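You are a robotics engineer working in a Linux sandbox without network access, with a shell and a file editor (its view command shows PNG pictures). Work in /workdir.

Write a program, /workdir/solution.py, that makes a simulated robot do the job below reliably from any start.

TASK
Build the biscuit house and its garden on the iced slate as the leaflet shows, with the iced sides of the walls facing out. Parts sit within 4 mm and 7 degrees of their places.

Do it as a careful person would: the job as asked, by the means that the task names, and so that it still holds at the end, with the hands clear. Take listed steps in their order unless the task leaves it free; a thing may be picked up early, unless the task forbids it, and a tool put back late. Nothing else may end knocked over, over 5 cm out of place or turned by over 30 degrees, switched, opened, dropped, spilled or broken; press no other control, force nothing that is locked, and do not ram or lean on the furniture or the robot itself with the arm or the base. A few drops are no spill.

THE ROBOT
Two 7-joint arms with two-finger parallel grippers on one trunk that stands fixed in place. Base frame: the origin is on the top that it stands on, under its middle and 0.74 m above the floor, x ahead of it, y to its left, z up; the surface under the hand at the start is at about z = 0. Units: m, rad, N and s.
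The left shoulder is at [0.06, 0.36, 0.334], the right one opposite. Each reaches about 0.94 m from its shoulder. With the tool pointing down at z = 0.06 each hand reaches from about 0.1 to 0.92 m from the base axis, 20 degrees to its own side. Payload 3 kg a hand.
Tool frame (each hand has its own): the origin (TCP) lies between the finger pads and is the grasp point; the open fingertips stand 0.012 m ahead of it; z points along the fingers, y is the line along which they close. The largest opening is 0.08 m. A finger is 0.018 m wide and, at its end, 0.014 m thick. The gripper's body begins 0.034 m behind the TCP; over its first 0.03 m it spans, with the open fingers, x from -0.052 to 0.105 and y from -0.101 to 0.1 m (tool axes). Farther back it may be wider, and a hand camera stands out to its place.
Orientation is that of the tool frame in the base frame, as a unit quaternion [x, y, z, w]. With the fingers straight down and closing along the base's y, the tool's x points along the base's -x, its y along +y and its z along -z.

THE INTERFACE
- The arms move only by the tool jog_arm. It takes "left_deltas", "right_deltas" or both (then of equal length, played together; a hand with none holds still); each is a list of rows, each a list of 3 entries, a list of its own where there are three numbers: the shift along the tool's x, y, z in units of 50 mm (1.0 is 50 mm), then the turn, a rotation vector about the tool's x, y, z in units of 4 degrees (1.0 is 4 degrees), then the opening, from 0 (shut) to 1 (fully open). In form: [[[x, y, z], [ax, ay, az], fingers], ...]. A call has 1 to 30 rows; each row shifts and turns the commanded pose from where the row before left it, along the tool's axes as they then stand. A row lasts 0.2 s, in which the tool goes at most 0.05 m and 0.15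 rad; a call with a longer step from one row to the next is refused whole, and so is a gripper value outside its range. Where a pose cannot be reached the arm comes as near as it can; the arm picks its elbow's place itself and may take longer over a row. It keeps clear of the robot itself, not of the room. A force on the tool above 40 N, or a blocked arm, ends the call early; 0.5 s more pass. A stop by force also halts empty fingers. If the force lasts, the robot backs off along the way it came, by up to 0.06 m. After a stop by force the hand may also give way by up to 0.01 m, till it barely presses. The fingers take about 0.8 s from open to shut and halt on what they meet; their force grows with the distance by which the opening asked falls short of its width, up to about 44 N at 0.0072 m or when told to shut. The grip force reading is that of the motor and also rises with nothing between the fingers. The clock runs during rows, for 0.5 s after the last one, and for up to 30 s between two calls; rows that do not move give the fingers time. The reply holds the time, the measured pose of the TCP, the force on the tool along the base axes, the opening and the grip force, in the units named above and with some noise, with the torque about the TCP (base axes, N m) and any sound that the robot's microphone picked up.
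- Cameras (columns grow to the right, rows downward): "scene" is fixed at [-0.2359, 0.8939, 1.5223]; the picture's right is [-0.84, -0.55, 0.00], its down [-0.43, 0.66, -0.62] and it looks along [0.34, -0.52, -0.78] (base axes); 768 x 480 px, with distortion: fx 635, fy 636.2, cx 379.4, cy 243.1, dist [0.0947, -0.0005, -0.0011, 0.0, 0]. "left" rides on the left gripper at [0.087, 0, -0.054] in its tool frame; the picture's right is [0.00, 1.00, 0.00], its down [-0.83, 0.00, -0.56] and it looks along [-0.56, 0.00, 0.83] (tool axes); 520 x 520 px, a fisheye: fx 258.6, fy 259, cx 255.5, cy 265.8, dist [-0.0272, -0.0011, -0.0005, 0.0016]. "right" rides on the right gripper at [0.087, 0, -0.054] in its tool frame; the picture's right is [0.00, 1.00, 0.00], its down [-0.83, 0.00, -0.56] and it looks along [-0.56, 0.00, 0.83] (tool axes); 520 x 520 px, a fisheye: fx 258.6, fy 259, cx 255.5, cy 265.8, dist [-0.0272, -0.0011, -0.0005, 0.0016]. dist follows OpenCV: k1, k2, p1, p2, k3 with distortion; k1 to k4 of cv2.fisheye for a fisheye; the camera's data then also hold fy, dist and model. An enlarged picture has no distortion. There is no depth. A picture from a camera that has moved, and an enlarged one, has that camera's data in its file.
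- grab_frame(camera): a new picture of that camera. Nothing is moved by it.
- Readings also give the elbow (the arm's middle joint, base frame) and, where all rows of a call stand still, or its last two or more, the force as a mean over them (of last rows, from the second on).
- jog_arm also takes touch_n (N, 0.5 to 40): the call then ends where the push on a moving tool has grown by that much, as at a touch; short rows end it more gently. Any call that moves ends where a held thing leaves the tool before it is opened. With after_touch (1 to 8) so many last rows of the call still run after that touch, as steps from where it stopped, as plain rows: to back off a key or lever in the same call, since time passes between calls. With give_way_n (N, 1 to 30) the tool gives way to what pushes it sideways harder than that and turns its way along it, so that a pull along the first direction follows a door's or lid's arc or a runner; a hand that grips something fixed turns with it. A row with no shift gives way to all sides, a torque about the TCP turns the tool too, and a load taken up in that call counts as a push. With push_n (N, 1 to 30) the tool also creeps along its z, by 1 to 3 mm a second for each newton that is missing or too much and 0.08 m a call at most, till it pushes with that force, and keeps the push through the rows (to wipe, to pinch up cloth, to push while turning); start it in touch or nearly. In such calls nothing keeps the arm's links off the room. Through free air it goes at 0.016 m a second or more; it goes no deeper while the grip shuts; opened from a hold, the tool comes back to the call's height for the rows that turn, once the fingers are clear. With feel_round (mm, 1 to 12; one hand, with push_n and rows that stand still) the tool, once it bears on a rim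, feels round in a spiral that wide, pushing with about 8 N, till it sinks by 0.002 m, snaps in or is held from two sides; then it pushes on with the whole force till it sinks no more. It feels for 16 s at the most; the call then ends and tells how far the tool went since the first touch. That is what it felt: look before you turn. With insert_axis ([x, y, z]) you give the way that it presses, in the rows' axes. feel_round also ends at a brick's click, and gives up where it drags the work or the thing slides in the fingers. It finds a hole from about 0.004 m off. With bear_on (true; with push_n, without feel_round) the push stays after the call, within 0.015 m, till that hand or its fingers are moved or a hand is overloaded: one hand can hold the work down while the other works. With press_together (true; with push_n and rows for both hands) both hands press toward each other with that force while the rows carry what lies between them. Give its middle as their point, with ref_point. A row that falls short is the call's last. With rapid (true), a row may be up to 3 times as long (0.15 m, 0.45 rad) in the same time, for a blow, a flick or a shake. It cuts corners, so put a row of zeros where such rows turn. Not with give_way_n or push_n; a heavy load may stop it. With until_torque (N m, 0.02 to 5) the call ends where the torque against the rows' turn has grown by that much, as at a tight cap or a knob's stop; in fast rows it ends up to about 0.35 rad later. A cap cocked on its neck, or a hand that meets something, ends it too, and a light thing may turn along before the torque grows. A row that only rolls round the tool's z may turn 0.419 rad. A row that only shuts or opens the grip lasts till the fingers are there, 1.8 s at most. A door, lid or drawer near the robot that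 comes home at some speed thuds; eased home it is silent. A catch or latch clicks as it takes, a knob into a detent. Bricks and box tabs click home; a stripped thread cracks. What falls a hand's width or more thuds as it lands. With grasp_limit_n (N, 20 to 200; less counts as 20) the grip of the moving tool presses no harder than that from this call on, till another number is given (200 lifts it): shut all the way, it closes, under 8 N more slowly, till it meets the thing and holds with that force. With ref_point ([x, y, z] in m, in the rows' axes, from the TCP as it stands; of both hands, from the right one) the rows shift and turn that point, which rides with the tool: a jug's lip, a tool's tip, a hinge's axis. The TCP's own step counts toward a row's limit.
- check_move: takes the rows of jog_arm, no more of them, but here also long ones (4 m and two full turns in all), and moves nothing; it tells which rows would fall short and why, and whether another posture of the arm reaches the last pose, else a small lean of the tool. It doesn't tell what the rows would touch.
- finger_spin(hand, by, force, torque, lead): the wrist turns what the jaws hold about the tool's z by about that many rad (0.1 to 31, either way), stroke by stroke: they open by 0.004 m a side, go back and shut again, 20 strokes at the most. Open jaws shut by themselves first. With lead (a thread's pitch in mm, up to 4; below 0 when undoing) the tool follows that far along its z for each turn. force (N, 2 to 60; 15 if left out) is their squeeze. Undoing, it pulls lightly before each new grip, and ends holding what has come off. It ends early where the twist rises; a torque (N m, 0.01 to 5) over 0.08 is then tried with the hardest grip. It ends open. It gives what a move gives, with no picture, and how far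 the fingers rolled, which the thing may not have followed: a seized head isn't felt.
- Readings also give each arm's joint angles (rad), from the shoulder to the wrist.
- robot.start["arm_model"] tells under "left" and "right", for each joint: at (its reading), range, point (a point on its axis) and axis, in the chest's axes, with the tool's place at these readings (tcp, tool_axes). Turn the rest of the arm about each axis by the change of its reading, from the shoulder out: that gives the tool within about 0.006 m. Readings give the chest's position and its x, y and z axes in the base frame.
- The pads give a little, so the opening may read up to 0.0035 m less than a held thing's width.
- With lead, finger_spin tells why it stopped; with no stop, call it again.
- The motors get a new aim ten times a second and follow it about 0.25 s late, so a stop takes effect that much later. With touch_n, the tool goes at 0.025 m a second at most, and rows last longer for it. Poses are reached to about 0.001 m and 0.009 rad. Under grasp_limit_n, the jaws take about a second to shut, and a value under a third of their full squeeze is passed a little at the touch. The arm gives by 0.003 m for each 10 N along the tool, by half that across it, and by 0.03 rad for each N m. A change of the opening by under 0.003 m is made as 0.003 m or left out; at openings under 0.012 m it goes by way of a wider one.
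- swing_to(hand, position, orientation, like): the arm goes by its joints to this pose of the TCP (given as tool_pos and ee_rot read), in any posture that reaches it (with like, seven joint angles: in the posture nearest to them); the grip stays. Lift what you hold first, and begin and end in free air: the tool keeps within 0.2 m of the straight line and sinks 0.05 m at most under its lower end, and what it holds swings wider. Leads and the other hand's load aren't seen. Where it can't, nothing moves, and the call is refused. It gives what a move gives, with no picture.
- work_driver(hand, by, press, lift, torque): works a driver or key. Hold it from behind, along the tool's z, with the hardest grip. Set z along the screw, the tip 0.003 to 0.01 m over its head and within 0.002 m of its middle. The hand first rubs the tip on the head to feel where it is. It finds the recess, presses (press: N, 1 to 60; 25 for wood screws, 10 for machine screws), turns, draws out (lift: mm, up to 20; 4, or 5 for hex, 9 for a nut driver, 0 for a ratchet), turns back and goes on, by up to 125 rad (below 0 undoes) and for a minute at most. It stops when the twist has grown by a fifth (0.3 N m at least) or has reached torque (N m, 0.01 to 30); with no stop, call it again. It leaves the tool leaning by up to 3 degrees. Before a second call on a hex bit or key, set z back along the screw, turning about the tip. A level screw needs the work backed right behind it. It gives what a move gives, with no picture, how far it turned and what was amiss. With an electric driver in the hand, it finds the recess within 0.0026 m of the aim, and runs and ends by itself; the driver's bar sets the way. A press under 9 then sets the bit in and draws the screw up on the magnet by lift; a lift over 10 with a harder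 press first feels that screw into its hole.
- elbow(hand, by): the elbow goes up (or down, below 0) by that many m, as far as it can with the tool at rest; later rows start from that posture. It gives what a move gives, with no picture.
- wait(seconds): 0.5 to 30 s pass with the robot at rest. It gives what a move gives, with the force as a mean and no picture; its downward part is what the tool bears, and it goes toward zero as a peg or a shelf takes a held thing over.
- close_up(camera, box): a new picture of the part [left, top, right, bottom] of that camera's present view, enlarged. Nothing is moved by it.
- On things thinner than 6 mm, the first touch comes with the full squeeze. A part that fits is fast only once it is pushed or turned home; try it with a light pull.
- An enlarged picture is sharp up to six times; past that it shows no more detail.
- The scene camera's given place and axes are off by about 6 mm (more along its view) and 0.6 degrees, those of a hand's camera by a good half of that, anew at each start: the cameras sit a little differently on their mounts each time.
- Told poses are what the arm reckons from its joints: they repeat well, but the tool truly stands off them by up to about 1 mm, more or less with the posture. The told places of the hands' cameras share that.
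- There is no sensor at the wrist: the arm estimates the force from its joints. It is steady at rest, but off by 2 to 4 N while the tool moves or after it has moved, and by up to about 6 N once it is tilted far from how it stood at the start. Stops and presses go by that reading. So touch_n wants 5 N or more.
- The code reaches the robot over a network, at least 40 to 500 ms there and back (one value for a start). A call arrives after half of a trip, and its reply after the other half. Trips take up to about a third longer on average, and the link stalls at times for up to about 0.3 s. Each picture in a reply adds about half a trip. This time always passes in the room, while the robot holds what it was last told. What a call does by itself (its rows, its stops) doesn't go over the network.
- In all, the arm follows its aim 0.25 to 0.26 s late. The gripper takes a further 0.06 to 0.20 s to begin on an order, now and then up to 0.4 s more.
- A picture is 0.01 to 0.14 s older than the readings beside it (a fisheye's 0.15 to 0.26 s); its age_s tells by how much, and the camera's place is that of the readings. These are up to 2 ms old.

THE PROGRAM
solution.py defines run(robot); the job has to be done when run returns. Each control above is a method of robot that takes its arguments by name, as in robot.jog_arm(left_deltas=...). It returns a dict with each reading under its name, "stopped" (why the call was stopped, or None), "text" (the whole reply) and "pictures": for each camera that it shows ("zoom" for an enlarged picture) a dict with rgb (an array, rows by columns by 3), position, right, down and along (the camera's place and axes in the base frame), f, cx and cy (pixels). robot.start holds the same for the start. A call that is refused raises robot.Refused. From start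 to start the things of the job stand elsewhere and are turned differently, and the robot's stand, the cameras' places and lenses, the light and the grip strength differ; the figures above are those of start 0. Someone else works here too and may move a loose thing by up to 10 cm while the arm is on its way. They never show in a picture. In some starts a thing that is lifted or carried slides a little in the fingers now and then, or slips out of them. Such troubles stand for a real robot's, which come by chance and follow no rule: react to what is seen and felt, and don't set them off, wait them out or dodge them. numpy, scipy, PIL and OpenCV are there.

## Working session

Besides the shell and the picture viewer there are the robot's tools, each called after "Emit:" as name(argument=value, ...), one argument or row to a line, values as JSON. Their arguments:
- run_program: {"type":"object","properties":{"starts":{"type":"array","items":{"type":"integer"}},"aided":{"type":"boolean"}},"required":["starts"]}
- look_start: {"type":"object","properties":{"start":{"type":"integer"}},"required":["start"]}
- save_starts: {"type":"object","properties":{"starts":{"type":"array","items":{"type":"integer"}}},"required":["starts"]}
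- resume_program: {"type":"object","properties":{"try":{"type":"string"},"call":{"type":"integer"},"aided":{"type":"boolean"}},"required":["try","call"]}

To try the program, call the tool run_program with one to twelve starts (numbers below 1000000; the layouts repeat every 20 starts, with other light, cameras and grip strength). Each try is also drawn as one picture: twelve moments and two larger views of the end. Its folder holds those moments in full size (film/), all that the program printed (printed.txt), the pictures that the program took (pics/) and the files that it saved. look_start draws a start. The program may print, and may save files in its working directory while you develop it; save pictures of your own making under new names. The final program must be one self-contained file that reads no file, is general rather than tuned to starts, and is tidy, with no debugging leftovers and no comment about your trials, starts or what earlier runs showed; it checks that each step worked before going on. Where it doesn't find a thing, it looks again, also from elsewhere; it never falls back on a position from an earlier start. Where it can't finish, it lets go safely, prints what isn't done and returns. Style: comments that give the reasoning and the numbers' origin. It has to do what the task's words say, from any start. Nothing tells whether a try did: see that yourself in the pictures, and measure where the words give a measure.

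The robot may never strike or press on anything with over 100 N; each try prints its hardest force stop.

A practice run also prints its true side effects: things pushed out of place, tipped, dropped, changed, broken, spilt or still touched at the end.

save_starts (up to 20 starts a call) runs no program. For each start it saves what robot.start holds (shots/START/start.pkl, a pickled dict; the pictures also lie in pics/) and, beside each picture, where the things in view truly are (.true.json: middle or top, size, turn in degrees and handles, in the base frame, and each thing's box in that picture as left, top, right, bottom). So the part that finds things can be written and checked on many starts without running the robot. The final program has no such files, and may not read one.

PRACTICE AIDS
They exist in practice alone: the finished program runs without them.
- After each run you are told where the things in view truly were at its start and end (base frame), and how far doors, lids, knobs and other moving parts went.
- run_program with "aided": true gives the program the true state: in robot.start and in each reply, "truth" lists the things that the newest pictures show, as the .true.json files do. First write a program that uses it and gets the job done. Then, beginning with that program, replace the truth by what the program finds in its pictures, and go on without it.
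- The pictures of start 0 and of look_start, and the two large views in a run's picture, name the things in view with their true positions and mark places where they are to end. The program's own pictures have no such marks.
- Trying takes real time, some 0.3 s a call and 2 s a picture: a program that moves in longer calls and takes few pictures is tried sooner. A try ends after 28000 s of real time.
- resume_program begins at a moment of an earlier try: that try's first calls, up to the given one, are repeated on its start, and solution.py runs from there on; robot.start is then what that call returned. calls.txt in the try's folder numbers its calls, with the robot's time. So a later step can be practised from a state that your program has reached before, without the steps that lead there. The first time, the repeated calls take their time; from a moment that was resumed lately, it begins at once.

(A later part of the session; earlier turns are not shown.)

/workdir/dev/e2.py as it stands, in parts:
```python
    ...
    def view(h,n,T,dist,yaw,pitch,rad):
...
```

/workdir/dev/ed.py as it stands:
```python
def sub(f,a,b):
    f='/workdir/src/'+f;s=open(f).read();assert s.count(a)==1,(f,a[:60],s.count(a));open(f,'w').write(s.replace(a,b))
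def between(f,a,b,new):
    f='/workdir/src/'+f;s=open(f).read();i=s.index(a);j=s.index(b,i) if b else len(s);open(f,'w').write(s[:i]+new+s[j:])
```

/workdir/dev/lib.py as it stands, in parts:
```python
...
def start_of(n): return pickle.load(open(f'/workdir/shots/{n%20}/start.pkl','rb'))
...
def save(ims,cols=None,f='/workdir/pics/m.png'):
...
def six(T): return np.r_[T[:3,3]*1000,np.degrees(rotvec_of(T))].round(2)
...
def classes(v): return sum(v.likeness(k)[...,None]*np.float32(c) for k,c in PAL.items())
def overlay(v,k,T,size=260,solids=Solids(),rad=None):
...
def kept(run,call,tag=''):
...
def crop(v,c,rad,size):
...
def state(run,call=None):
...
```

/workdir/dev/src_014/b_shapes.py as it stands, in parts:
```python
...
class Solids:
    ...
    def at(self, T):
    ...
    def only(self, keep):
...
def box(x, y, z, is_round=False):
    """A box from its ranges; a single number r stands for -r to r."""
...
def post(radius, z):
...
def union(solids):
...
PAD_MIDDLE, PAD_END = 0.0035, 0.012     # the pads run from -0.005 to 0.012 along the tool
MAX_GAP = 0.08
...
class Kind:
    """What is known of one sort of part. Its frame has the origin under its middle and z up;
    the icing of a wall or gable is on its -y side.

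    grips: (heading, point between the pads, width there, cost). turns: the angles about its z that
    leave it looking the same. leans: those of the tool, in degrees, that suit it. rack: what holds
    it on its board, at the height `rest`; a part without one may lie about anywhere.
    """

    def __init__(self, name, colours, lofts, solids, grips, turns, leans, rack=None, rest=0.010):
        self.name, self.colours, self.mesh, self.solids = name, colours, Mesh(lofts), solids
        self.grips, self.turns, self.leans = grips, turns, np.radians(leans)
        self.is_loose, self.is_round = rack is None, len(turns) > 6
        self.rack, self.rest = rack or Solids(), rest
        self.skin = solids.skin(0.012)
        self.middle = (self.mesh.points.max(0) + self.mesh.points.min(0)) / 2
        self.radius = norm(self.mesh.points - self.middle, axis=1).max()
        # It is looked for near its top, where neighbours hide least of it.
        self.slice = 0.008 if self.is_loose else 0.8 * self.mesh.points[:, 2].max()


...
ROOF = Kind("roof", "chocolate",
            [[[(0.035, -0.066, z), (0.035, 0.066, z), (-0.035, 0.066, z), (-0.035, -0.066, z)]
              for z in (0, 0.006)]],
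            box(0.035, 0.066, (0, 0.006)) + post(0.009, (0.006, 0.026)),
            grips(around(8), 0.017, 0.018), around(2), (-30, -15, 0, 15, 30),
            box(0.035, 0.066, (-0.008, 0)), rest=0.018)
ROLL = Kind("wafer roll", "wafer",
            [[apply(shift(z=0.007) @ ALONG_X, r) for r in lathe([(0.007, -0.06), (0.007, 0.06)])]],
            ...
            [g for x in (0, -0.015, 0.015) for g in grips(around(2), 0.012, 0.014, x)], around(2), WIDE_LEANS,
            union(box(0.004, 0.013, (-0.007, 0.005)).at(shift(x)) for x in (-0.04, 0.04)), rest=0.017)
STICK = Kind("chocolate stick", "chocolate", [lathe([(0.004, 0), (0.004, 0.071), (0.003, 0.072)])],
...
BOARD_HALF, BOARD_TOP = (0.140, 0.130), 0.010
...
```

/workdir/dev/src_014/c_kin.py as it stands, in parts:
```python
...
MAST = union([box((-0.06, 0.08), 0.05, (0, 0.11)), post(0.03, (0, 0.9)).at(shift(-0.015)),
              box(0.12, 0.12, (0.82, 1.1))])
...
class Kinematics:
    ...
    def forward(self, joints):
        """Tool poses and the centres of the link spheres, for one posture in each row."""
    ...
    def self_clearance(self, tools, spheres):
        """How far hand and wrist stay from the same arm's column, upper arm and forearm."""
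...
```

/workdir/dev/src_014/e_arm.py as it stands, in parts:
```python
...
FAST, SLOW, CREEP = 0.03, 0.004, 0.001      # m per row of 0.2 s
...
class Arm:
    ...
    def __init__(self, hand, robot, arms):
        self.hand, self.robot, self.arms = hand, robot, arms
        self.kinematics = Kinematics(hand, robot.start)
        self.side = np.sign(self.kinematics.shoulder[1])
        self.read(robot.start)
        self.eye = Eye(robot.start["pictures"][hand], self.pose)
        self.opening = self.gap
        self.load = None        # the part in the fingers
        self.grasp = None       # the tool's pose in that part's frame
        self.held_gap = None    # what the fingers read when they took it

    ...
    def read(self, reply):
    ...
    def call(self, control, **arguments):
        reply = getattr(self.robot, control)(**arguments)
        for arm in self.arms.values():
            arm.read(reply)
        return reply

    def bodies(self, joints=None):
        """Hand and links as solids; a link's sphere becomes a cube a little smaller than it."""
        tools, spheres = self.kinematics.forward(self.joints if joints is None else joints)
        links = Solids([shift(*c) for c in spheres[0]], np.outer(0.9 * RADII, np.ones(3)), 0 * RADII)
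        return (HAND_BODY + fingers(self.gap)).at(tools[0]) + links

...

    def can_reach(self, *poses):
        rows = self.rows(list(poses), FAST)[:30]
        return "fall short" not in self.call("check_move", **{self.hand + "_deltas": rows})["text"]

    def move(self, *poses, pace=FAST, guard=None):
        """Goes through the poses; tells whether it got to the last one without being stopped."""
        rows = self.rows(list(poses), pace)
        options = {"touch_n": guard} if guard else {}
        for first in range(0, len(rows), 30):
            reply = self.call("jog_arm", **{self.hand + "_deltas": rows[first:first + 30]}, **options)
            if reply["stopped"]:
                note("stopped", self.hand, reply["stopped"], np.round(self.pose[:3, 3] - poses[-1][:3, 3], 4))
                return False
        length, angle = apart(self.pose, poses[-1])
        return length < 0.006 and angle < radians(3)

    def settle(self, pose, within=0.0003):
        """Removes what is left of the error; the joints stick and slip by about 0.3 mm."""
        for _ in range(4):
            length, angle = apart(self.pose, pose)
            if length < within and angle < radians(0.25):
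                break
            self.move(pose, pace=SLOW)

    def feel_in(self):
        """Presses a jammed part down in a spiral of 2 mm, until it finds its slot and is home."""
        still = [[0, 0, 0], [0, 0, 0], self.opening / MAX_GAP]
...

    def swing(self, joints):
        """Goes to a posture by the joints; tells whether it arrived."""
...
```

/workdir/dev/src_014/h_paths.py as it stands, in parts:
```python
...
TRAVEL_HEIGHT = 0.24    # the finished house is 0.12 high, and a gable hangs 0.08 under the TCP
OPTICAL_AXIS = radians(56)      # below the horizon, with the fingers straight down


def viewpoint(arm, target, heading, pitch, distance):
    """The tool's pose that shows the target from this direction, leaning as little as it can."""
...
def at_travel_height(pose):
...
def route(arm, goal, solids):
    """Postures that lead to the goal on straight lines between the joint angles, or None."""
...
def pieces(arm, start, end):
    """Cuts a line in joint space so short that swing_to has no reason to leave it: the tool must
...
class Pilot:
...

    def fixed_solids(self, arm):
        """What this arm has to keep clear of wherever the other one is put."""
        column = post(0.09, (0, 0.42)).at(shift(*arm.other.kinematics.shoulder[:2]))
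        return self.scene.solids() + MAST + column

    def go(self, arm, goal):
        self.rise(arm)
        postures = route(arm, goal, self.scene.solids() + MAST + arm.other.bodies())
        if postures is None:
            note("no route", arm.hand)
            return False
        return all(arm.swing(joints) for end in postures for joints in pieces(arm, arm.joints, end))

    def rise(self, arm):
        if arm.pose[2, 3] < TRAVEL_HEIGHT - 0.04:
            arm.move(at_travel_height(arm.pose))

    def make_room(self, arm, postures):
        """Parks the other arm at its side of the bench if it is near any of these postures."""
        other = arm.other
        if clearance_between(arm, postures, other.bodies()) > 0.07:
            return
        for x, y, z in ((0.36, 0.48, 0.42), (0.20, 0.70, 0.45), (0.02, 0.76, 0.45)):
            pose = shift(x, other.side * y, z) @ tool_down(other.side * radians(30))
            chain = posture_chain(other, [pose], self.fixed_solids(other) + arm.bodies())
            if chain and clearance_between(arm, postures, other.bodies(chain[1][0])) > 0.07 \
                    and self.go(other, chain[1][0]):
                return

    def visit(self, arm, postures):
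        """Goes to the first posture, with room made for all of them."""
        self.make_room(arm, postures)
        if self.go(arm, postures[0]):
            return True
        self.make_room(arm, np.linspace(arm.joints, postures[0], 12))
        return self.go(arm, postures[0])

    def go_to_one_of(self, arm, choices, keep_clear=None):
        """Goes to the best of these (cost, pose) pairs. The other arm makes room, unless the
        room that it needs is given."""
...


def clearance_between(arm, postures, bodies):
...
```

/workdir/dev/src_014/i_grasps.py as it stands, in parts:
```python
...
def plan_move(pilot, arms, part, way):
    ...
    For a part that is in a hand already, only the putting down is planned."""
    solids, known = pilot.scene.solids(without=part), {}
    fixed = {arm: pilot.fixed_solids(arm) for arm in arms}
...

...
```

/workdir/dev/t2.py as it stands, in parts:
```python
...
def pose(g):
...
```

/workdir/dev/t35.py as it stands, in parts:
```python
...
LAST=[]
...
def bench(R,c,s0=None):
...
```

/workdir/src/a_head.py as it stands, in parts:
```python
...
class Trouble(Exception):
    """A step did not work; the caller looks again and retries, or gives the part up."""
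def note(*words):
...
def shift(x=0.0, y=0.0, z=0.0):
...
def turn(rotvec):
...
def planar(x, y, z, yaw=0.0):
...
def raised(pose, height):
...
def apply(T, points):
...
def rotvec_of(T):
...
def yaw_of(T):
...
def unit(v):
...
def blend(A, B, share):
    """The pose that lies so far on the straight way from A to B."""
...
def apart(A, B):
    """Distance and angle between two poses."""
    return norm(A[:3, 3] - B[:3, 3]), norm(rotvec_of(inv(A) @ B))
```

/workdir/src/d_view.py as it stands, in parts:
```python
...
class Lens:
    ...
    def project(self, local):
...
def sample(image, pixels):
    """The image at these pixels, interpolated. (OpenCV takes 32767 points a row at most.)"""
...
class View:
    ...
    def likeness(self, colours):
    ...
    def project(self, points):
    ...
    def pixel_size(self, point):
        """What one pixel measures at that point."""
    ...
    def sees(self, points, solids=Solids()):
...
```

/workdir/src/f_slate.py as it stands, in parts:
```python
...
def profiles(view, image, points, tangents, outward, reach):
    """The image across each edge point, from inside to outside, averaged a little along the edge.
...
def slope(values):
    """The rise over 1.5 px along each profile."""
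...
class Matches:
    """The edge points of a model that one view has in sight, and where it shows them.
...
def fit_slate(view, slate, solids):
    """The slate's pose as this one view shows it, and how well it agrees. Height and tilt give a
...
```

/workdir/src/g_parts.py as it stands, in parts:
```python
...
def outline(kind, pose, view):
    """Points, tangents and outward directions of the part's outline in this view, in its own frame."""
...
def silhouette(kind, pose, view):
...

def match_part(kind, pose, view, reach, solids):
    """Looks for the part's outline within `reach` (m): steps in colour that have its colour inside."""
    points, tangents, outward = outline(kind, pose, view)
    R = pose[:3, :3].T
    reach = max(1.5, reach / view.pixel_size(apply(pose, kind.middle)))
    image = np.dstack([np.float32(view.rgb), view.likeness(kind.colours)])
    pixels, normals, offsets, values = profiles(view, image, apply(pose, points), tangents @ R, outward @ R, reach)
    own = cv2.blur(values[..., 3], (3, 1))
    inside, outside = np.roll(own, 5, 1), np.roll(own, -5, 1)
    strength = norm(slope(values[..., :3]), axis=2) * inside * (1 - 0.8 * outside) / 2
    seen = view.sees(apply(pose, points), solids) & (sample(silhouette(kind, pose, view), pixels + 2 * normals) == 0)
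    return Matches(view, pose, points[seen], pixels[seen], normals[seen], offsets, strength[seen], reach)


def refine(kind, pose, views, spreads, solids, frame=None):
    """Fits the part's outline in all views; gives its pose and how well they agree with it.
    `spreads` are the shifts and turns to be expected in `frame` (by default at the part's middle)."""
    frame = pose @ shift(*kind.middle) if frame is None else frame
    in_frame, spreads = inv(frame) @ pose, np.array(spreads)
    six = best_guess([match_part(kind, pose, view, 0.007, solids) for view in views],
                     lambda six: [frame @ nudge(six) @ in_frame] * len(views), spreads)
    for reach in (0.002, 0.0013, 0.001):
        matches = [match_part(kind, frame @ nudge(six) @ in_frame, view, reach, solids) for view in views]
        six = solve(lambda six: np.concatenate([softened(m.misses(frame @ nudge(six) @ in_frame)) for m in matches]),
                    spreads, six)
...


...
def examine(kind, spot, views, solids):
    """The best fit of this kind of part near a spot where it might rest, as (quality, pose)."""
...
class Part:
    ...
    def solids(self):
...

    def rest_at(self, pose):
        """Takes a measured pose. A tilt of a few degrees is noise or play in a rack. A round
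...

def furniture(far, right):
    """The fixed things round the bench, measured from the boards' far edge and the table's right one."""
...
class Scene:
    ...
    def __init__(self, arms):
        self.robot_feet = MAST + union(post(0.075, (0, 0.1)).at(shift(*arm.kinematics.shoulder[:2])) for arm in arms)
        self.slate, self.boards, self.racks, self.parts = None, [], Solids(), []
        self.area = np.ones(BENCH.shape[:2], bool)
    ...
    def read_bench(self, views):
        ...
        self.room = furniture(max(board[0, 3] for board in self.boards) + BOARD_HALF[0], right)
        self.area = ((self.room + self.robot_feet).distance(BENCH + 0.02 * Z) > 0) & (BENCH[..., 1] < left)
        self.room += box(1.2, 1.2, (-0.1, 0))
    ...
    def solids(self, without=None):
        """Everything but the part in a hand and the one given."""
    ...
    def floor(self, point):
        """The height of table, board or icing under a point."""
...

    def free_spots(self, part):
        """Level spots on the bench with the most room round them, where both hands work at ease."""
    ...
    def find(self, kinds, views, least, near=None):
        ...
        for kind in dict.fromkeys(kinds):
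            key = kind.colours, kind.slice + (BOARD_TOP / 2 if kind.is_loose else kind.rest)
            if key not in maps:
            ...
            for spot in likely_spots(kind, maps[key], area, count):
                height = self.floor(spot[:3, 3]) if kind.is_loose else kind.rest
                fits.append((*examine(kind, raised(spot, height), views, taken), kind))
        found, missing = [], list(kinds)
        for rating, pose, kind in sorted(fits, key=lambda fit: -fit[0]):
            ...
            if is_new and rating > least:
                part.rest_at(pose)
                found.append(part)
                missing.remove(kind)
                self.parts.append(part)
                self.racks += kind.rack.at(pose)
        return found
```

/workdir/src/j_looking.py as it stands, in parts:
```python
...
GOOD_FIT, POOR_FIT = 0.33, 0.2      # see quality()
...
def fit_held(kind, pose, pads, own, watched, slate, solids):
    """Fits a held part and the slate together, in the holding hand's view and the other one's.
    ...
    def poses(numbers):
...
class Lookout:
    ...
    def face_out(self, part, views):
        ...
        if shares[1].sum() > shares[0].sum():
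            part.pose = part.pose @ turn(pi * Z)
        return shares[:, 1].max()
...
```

```bash
cd /workdir; export OMP_NUM_THREADS=1; ls runs/011_start3/k | grep -i roof; cat > dev/t36.py <<'E'
exec(open('/workdir/dev/t35.py').read().split("if __name__")[0])
s3=planar(.344,.045,0,radians(-92));ims=[]
for c in (312,319):
    k,T,(own,w),S=kept('011_start3',c,'gauge');S=S.only(S.poses[:,2,3]>.03)
    s,a=fit_slate(w,s3,S+k.solids.at(T));pads=own.tool@shift(z=PAD_MIDDLE)
    Sl,P,g=fit_held(k,T,pads,own,w,s,S);print(LAST);w.told=Sl@inv(s)@w.told
    ims+=[overlay(v,k,P,560,S) for v in (own,w)]
save(ims,2)
E
python dev/t36.py
```

```text
0295_confirm_roof.pkl
0312_gauge_roof.pkl
0316_gauge_roof.pkl
0319_gauge_roof.pkl
0327_gauge_roof.pkl
0332_remeasure_roof.pkl
0338_confirm_roof.pkl
['  held', [(281, 0.87), (170, 0.71), (165, 0.82)], [0.3, -0.0, -0.3, -0.0, -0.2, 0.0, -0.3, -0.2, 0.9, 0.8, -0.4, 0.0]]
['  held', [(135, 0.56), (170, 0.69), (143, 0.72)], [0.0, 0.6, -0.1, -0.0, 0.0, -0.2, -1.0, -0.4, 0.6, -2.1, 3.4, 0.2]]
```

View /workdir/pics/m.png

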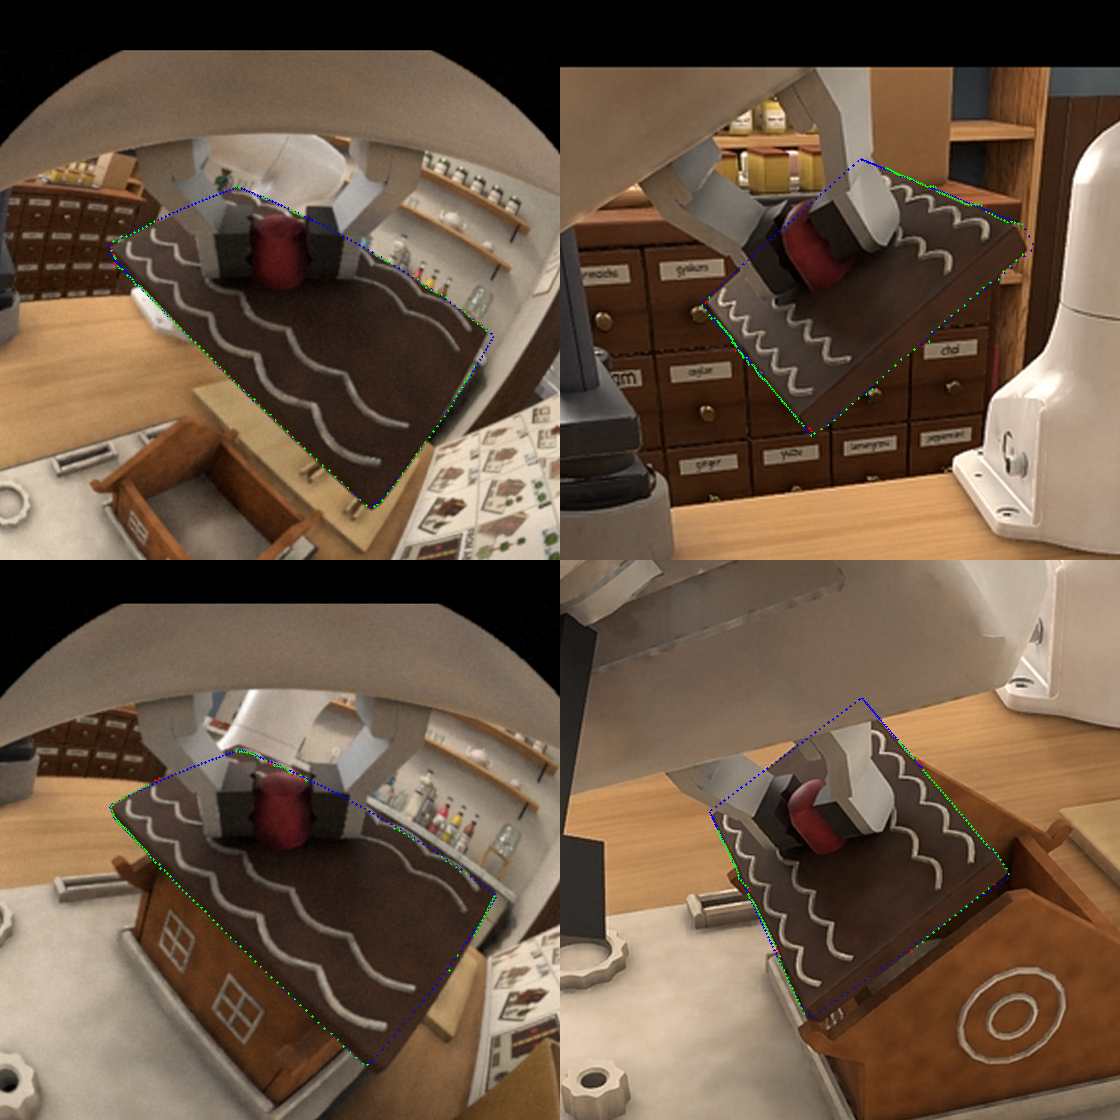

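```bash
cd /workdir; export OMP_NUM_THREADS=1; cat > dev/t37.py <<'E'
exec(open('/workdir/dev/lib.py').read())
ims=[]
k,T,vs,S=kept('011_start3',319,'gauge')
k2,T2,vs2,S=kept('011_start3',295,'confirm')
for v,P in ((vs[0],T),(vs[1],T),(vs2[0],T2)):
    im,M=crop(v,apply(P,k.middle),.085,500);ims.append((255*(im/255.)**.6)[::-1,::-1])
for v,P in ((vs[0],T),(vs[1],T),(vs2[0],T2)):
    im,M=crop(v,apply(P,k.middle),.085,500);ims.append(cv2.warpAffine(classes(v),M,(500,500))[::-1,::-1])
save(ims,3)
E
python dev/t37.py
```

```text
(no output)
```

View /workdir/pics/m.png

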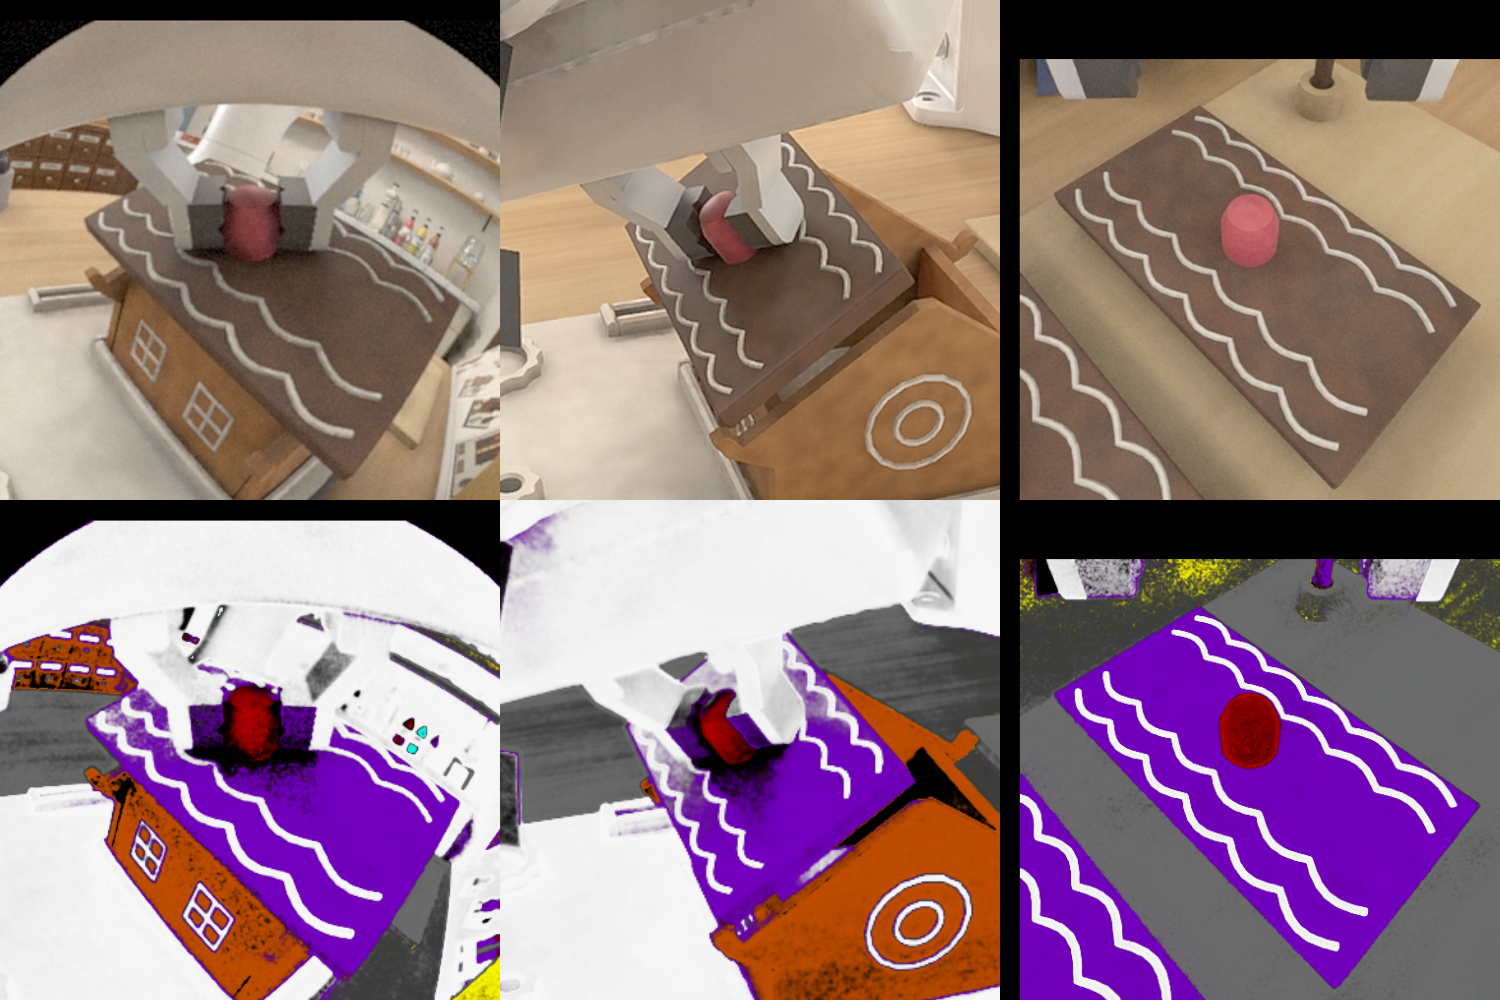

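```bash
cd /workdir; export OMP_NUM_THREADS=1; cat > dev/t38.py <<'E'
exec(open('/workdir/dev/lib.py').read())
ims=[]
def rectify(v,T,z=.0065):
    y,x=np.meshgrid(np.arange(-.075,.075,.0002),np.arange(-.04,.04,.0002));im=sample(v.rgb,v.project(apply(T,np.dstack([x,y,0*x+z]))))
    im=np.uint8(255*(im/255.)**.7)
    for i in range(25,750,50):im[:,i]=im[:,i]*.6+np.array([0,100,0])*(i==375)
    for i in range(0,400,50):im[i]=im[i]*.6+np.array([0,100,0])*(i==200)
    return im
for c in (295,338):
    k,T,vs,S=kept('011_start3',c,'confirm');T,a=refine(k,T,vs,[.002,.002,.0005,.005,.005,.1],S);print(a,six(T));ims.append(rectify(vs[0],T))
for R in('014_start4','014_start10'):
    k,T,vs,S=kept(R,int(sorted(glob.glob('/workdir/runs/%s/k/*survey*'%R))[0].split('/')[-1][:4]),'survey')
    P=[p[1] for p in state(R,70)['parts'] if p[0]=='roof'][0]
    v=min((v for v in vs if v.sees(apply(P,ROOF.skin)).all()),key=lambda v:v.pixel_size(P[:3,3]));ims.append(rectify(v,P))
save(ims,2)
E
python dev/t38.py
```

```text
1.0 [ 421.3  -259.98   18.28   -0.01    0.51   89.98]
1.0 [ 420.   -164.79   19.97    0.16    0.33   90.01]
```

View /workdir/pics/m.png

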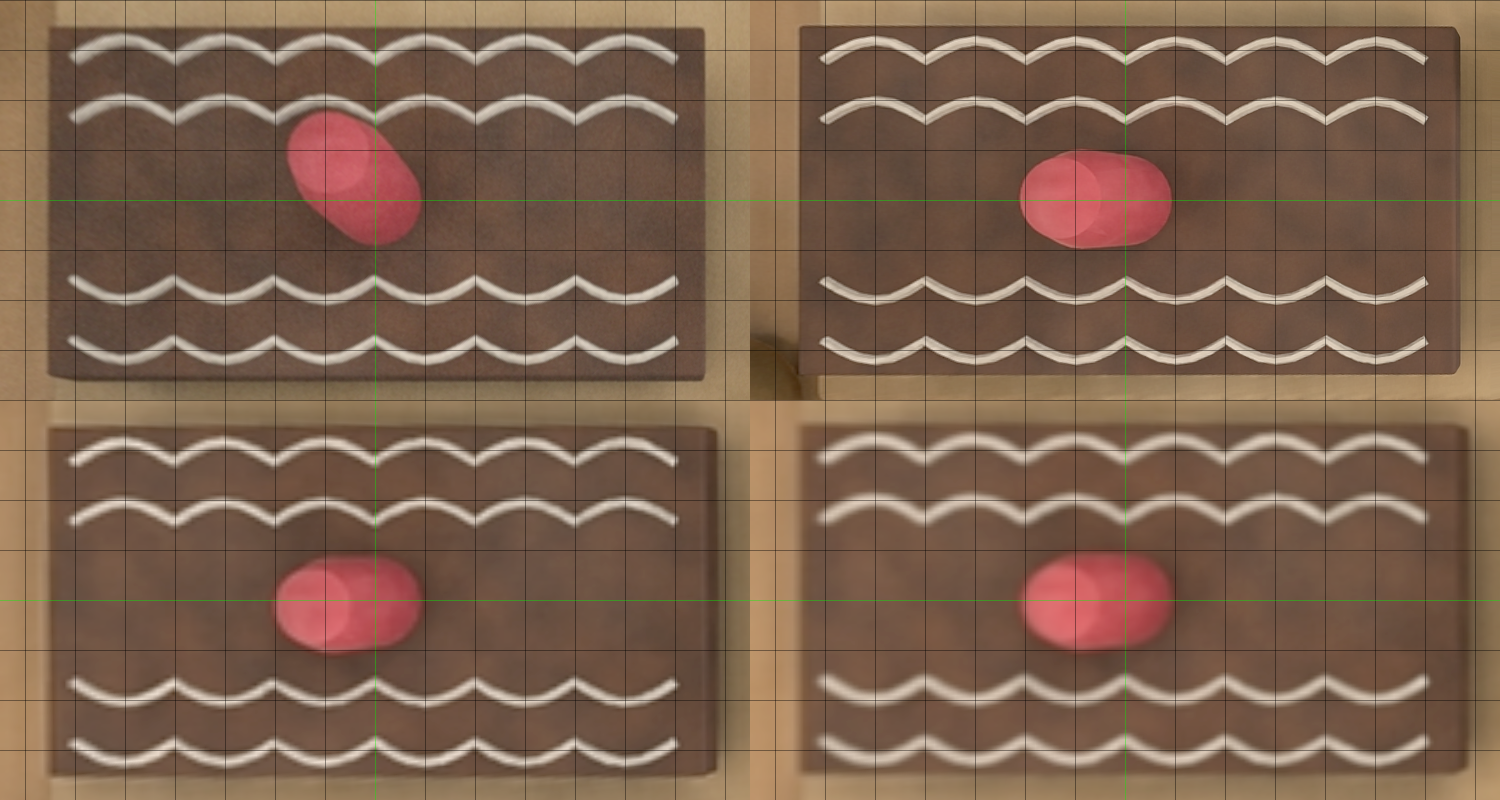

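```bash
cd /workdir; export OMP_NUM_THREADS=1; cat > /tmp/e1.py <<'E'
import sys;sys.path.insert(0,'/workdir/dev')
from ed import *
sub('b_shapes.py','''            [[[(0.035, -0.066, z), (0.035, 0.066, z), (-0.035, 0.066, z), (-0.035, -0.066, z)]
              for z in (0, 0.006)]],
            box(0.035, 0.066, (0, 0.006)) + post(0.009, (0.006, 0.026)),''','''            [[[(0.035, -0.065, z), (0.035, 0.065, z), (-0.035, 0.065, z), (-0.035, -0.065, z)]
              for z in (0, 0.006)]],
            box(0.035, 0.065, (0, 0.006)) + post(0.009, (0.006, 0.026)),''')
sub('b_shapes.py','''            box(0.035, 0.066, (-0.008, 0)), rest=0.018)
''','''            box(0.035, 0.065, (-0.008, 0)), rest=0.018)
# Points and tangents of the four scalloped lines of icing on a roof, which show better than its edges.
ROOF_PIPING = np.swapaxes([[(side * (x + 0.004 * math.sin(a % pi)), 0.02 * a / pi, 0.0065),
                            unit(np.array([side * 0.004 * math.cos(a % pi), 0.02 / pi, 0]))]
                           for side in (1, -1) for x in (0.016, 0.028) for a in np.arange(-23.5, 24) * pi / 8], 0, 1)
''')
between('g_parts.py','def match_part','def refine','''def match_part(kind, pose, view, reach, solids):
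    """Looks for the part's outline within `reach` (m): steps in colour that have its colour inside.
    On a roof it also looks for the piping: bright lines about 2 mm wide."""
    points, tangents, outward = outline(kind, pose, view)
    rim, R, size = len(points), pose[:3, :3].T, view.pixel_size(apply(pose, kind.middle))
    reach = max(1.5, reach / size)
    layers = [np.float32(view.rgb), view.likeness(kind.colours)]
    if kind is ROOF and unit(view.position - pose[:3, 3]) @ pose[:3, 2] > 0.2:
        points, tangents = np.r_[points, ROOF_PIPING[0]], np.r_[tangents, ROOF_PIPING[1]]
        outward = np.r_[outward, np.cross(ROOF_PIPING[1], Z)]
        fine, broad = (cv2.GaussianBlur(layers[0][..., 2], (0, 0), max(0.5, 0.0005 / size) * k) for k in (1, 3))
        layers.append(fine - broad)
    pixels, normals, offsets, values = profiles(view, np.dstack(layers), apply(pose, points), tangents @ R,
                                                outward @ R, reach)
    own = cv2.blur(values[..., 3], (3, 1))
    inside, outside = np.roll(own, 5, 1), np.roll(own, -5, 1)
    strength = norm(slope(values[..., :3]), axis=2) * inside * (1 - 0.8 * outside) / 2
    strength[rim:] = values[rim:, :, -1] / 3
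    seen = view.sees(apply(pose, points), solids)
    seen[:rim] &= sample(silhouette(kind, pose, view), pixels + 2 * normals)[:rim] == 0
    return Matches(view, pose, points[seen], pixels[seen], normals[seen], offsets, strength[seen], reach)


''')
E
python /tmp/e1.py; python dev/t36.py; cat > /tmp/t.py <<'E'
exec(open('/workdir/dev/t35.py').read().split("if __name__")[0])
s3=planar(.344,.045,0,radians(-92))
for c in (312,316,319,327):bench('011_start3',c,s3)
for c in (295,338):
    k,T,vs,S=kept('011_start3',c,'confirm');T,a=refine(k,T,vs,[.002,.002,.0005,.02,.02,.1],S);print(a,six(T))
a=Kinematics('right',start_of(0));print(a.low,a.high)
for q in [(-0.4,-0.6,0,2.3,0,1.4,0),(-1.1,-0.3,0,2.1,0,1.3,0),(-1.7,0.2,0,1.5,0,1.4,0)]:
    t,s=a.forward(q);print(t[0,:3,3],t[0,:3,2],s[0,[9,17]],a.self_clearance(t,s))
E
python /tmp/t.py
```

```text
['  held', [(281, 0.87), (319, 0.69), (290, 0.72)], [0.2, -0.0, -0.4, -0.1, -0.2, 0.0, -0.3, -0.2, 0.9, 0.4, -0.7, -0.3]]
['  held', [(136, 0.6), (317, 0.69), (256, 0.87)], [0.2, 0.6, 0.3, 0.1, 0.0, -0.1, 0.3, -0.6, -0.4, -0.6, 0.2, -0.1]]
start3 312 roof 0.67 [(281, 0.87), (319, 0.68), (289, 0.72)] 0.69 [ -0.5  24.9 224.8] ptp [0.2 0.1 0.1 0.  0.1 0.3] 0.8
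start3 316 roof 0.69 [(130, 0.64), (318, 0.67), (257, 0.96)] 0.81 [ -0.8  25.9 101. ] ptp [0.  0.1 0.1 0.  0.2 0. ] 0.6
start3 319 roof 0.7 [(141, 0.55), (317, 0.69), (256, 0.88)] 0.78 [ -1.   26.3 102.5] ptp [0.1 0.2 0.1 0.  0.1 0.1] 0.7
start3 327 roof 0.7 [(117, 0.61), (302, 0.73), (250, 0.64)] 0.69 [-9.2 27.2 87.9] ptp [1.1 1.4 0.8 0.5 1.5 0.4] 0.6
1.0 [ 420.58 -259.65   19.36    0.52   -0.65   90.13]
0.9120603015075377 [ 419.73 -164.78   20.19   -0.28   -0.17   90.02]
[-2.8623 -1.7279 -2.8623  0.1047 -2.8623 -0.576  -3.6477] [2.8623 1.7279 2.8623 3.0369 2.8623 3.1241 2.0769]
[ 0.408  -0.5071  0.4705] [ 0.0383 -0.0162 -0.9991] [[-0.02   -0.2664  0.6413]
 [ 0.3191 -0.4695  0.6736]] [0.1822]
[ 0.2755 -0.783   0.4501] [ 0.0189 -0.0371 -0.9991] [[ 0.1026 -0.3221  0.6602]
 [ 0.2317 -0.697   0.6533]] [0.1927]
[-0.0212 -0.9863  0.4564] [-0.0054 -0.0412 -0.9991] [[ 0.0962 -0.5095  0.6272]
 [-0.0087 -0.8906  0.6595]] [0.1822]
```

View /workdir/pics/m.png

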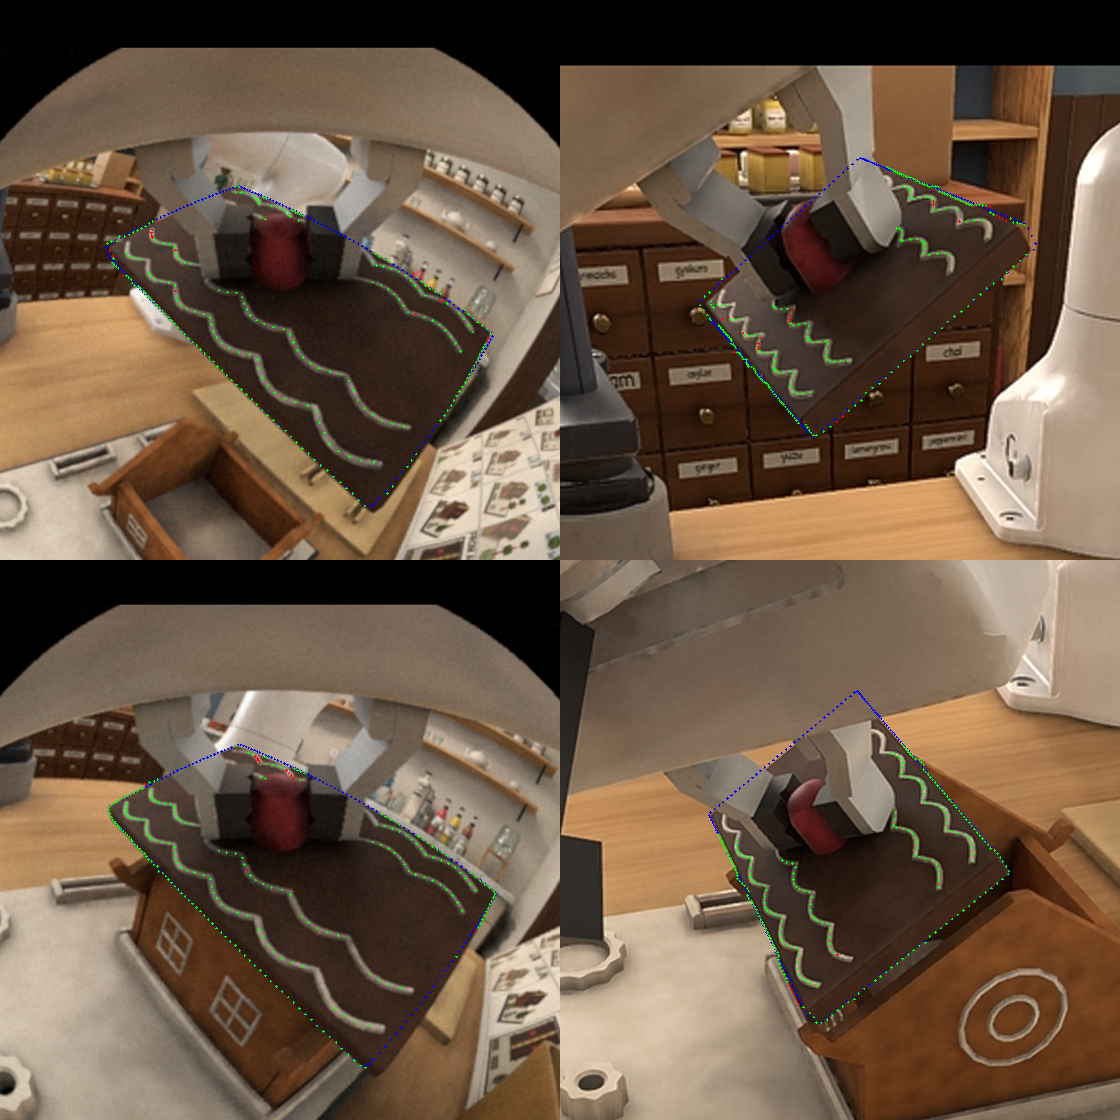

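```bash
cd /workdir; export OMP_NUM_THREADS=1; cat > /tmp/e2.py <<'E'
import sys;sys.path.insert(0,'/workdir/dev')
from ed import *
# ---- arm
sub('e_arm.py','self.opening = self.gap\n','self.opening = min(self.gap, MAX_GAP)\n')
sub('e_arm.py','''            arm.read(reply)
        return reply
''','''            arm.read(reply)
        for arm in self.arms.values():
            # Fingers that have closed further than a turned star would let them have lost their part.
            if arm.load and arm.gap < 0.5 * arm.held_gap:
                arm.load = None
                raise Trouble("it slipped out of the fingers")
        return reply
''')
between('e_arm.py','    def can_reach','    def move(','')
between('e_arm.py','    def settle','    def feel_in','''    def settle(self, pose, within=0.0004):
        """Removes what is left of the error. The joints stick and slip by about 0.3 mm, so a whole
        correction would overshoot."""
        for _ in range(3):
            if is_within(apart(self.pose, pose), (within, radians(0.35))):
                break
            self.move(blend(self.pose, pose, 0.7), pace=SLOW)

''')
sub('a_head.py','''    return norm(A[:3, 3] - B[:3, 3]), norm(rotvec_of(inv(A) @ B))
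''','''    return norm(A[:3, 3] - B[:3, 3]), norm(rotvec_of(inv(A) @ B))


def is_within(errors, limits):
    return all(error < limit for error, limit in zip(errors, limits))
''')
# ---- paths
sub('h_paths.py','''OPTICAL_AXIS = radians(56)      # below the horizon, with the fingers straight down
''','''OPTICAL_AXIS = radians(56)      # below the horizon, with the fingers straight down
# Postures of either arm that hold its hand 0.45 high, ever farther out at its side of the bench.
PARKING = np.array([(-0.4, -0.6, 0, 2.3, 0, 1.4, 0), (-1.1, -0.3, 0, 2.1, 0, 1.3, 0), (-1.7, 0.2, 0, 1.5, 0, 1.4, 0)])
''')
between('h_paths.py','    def fixed_solids','    def go_to_one_of','''    def fixed_solids(self, arm):
        """What this arm has to keep clear of even with the other one parked."""
        return self.scene.solids() + MAST + arm.other.bodies(PARKING[-1])

    def go(self, arm, goal):
        self.rise(arm)
        other = arm.other.bodies()
        postures = clearance_between(arm, goal, other) > 0.02 and route(arm, goal, self.scene.solids() + MAST + other)
        if not postures:
            note("no route", arm.hand)
            return False
        return all(arm.swing(joints) for end in postures for joints in pieces(arm, arm.joints, end))

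    def rise(self, arm):
        if arm.pose[2, 3] < TRAVEL_HEIGHT - 0.04:
            arm.move(at_travel_height(arm.pose))

    def make_room(self, arm, postures, wanted):
        """Parks the other arm as far out as it takes to leave this much room round these postures."""
        other = arm.other
        rooms = [min(wanted, clearance_between(arm, postures, other.bodies(q))) for q in [other.joints, *PARKING]]
        for room, parking in sorted(zip(rooms[1:], PARKING), key=lambda option: -option[0]):
            if room < rooms[0] + 0.005 or self.go(other, parking):
                return

    def visit(self, arm, postures):
        """Goes to the first posture, with room made for all of them. Where the way there is blocked,
        more room is made, and at last the arm starts anew from its own side."""
        self.make_room(arm, postures, 0.07)
        if self.go(arm, postures[0]):
            return True
        self.make_room(arm, np.r_[postures, np.linspace(arm.joints, postures[0], 12)], 0.15)
        if self.go(arm, postures[0]):
            return True
        self.go(arm, PARKING[0])
        self.go(arm.other, PARKING[-1])
        return self.go(arm, postures[0])

''')
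# ---- scene
sub('g_parts.py','''        self.robot_feet = MAST + union(post(0.075, (0, 0.1)).at(shift(*arm.kinematics.shoulder[:2])) for arm in arms)
''','''        self.columns = MAST + union(post(0.085, (0, 0.4)).at(shift(*arm.kinematics.shoulder[:2])) for arm in arms)
''')
sub('g_parts.py','(self.room + self.robot_feet)','(self.room + self.columns)')
sub('i_grasps.py','solids, known = pilot.scene.solids(without=part), {}','solids, known = pilot.scene.solids(without=part) + pilot.scene.columns, {}')
between('g_parts.py','    def rest_at','def furniture','''    def rest_at(self, pose, floor):
        """Takes a measured pose. A tilt of a few degrees is noise or play in a rack, and so are a few
        millimetres between it and the floor. A round part's own turn means nothing: one that lies
        gets a level y axis, to be gripped along it."""
        self.pose = pose
        if self.is_upright:
            self.pose = planar(*self.middle, yaw_of(pose)) @ shift(*-self.kind.middle)
        elif self.kind.is_round:
            self.pose = pose @ turn(math.atan2(pose[2, 1], pose[2, 0]) * Z)
        over = apply(self.pose, self.kind.mesh.points)[:, 2].min() - floor
        for height in (0.0, self.kind.rest):
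            if abs(over - height) < 0.003:
                self.pose = raised(self.pose, height - over)
                break


''')
sub('b_shapes.py','rack=None, rest=0.010):','rack=None, rest=0.0):')
sub('b_shapes.py','it on its board, at the height `rest`;','it on its board, so high above that as `rest` says;')
sub('b_shapes.py','rest=0.018)','rest=0.008)')
sub('b_shapes.py','rest=0.017)','rest=0.007)')
sub('g_parts.py','key = kind.colours, kind.slice + (BOARD_TOP / 2 if kind.is_loose else kind.rest)','key = kind.colours, kind.slice + kind.rest + (BOARD_TOP / 2 if kind.is_loose else BOARD_TOP)')
sub('g_parts.py','''                height = self.floor(spot[:3, 3]) if kind.is_loose else kind.rest
                fits.append((*examine(kind, raised(spot, height), views, taken), kind))
''','''                fits.append((*examine(kind, raised(spot, self.floor(spot[:3, 3]) + kind.rest), views, taken), kind))
''')
sub('g_parts.py','''                part.rest_at(pose)
                found.append(part)
                missing.remove(kind)
                self.parts.append(part)
                self.racks += kind.rack.at(pose)
''','''                self.lay(part, pose)
                found.append(part)
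                missing.remove(kind)
                self.parts.append(part)
                if self.floor(part.middle) == BOARD_TOP and part.is_upright:
                    self.racks += kind.rack.at(part.pose)
''')
sub('g_parts.py','''    def free_spots(self, part):''','''    def lay(self, part, pose):
        part.rest_at(pose, self.floor(apply(pose, part.kind.middle)))

    def free_spots(self, part):''')
sub('j_looking.py','''            part.rest_at(pose)
        return rating > POOR_FIT''','''            self.scene.lay(part, pose)
        return rating > POOR_FIT''')
sub('j_looking.py','part.pose = part.pose @ turn(pi * Z)','part.pose = part.pose @ turn(pi * Z)')
E
python /tmp/e2.py; grep -n "robot_feet\|rest_at\|\.rest\b" src/*.py
```

```text
src/b_shapes.py:157:        self.rack, self.rest = rack or Solids(), rest
src/g_parts.py:219:    def rest_at(self, pose, floor):
src/g_parts.py:229:        for height in (0.0, self.kind.rest):
src/g_parts.py:287:        part.rest_at(pose, self.floor(apply(pose, part.kind.middle)))
src/g_parts.py:312:            key = kind.colours, kind.slice + kind.rest + (BOARD_TOP / 2 if kind.is_loose else BOARD_TOP)
src/g_parts.py:317:                fits.append((*examine(kind, raised(spot, self.floor(spot[:3, 3]) + kind.rest), views, taken), kind))
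src/j_looking.py:69:        arm.rest()
src/j_looking.py:176:        watcher.rest()
src/k_building.py:83:            part.rest_at(scene.slate @ stop.pose)
src/k_building.py:89:                    part.rest_at(part.pose)
```

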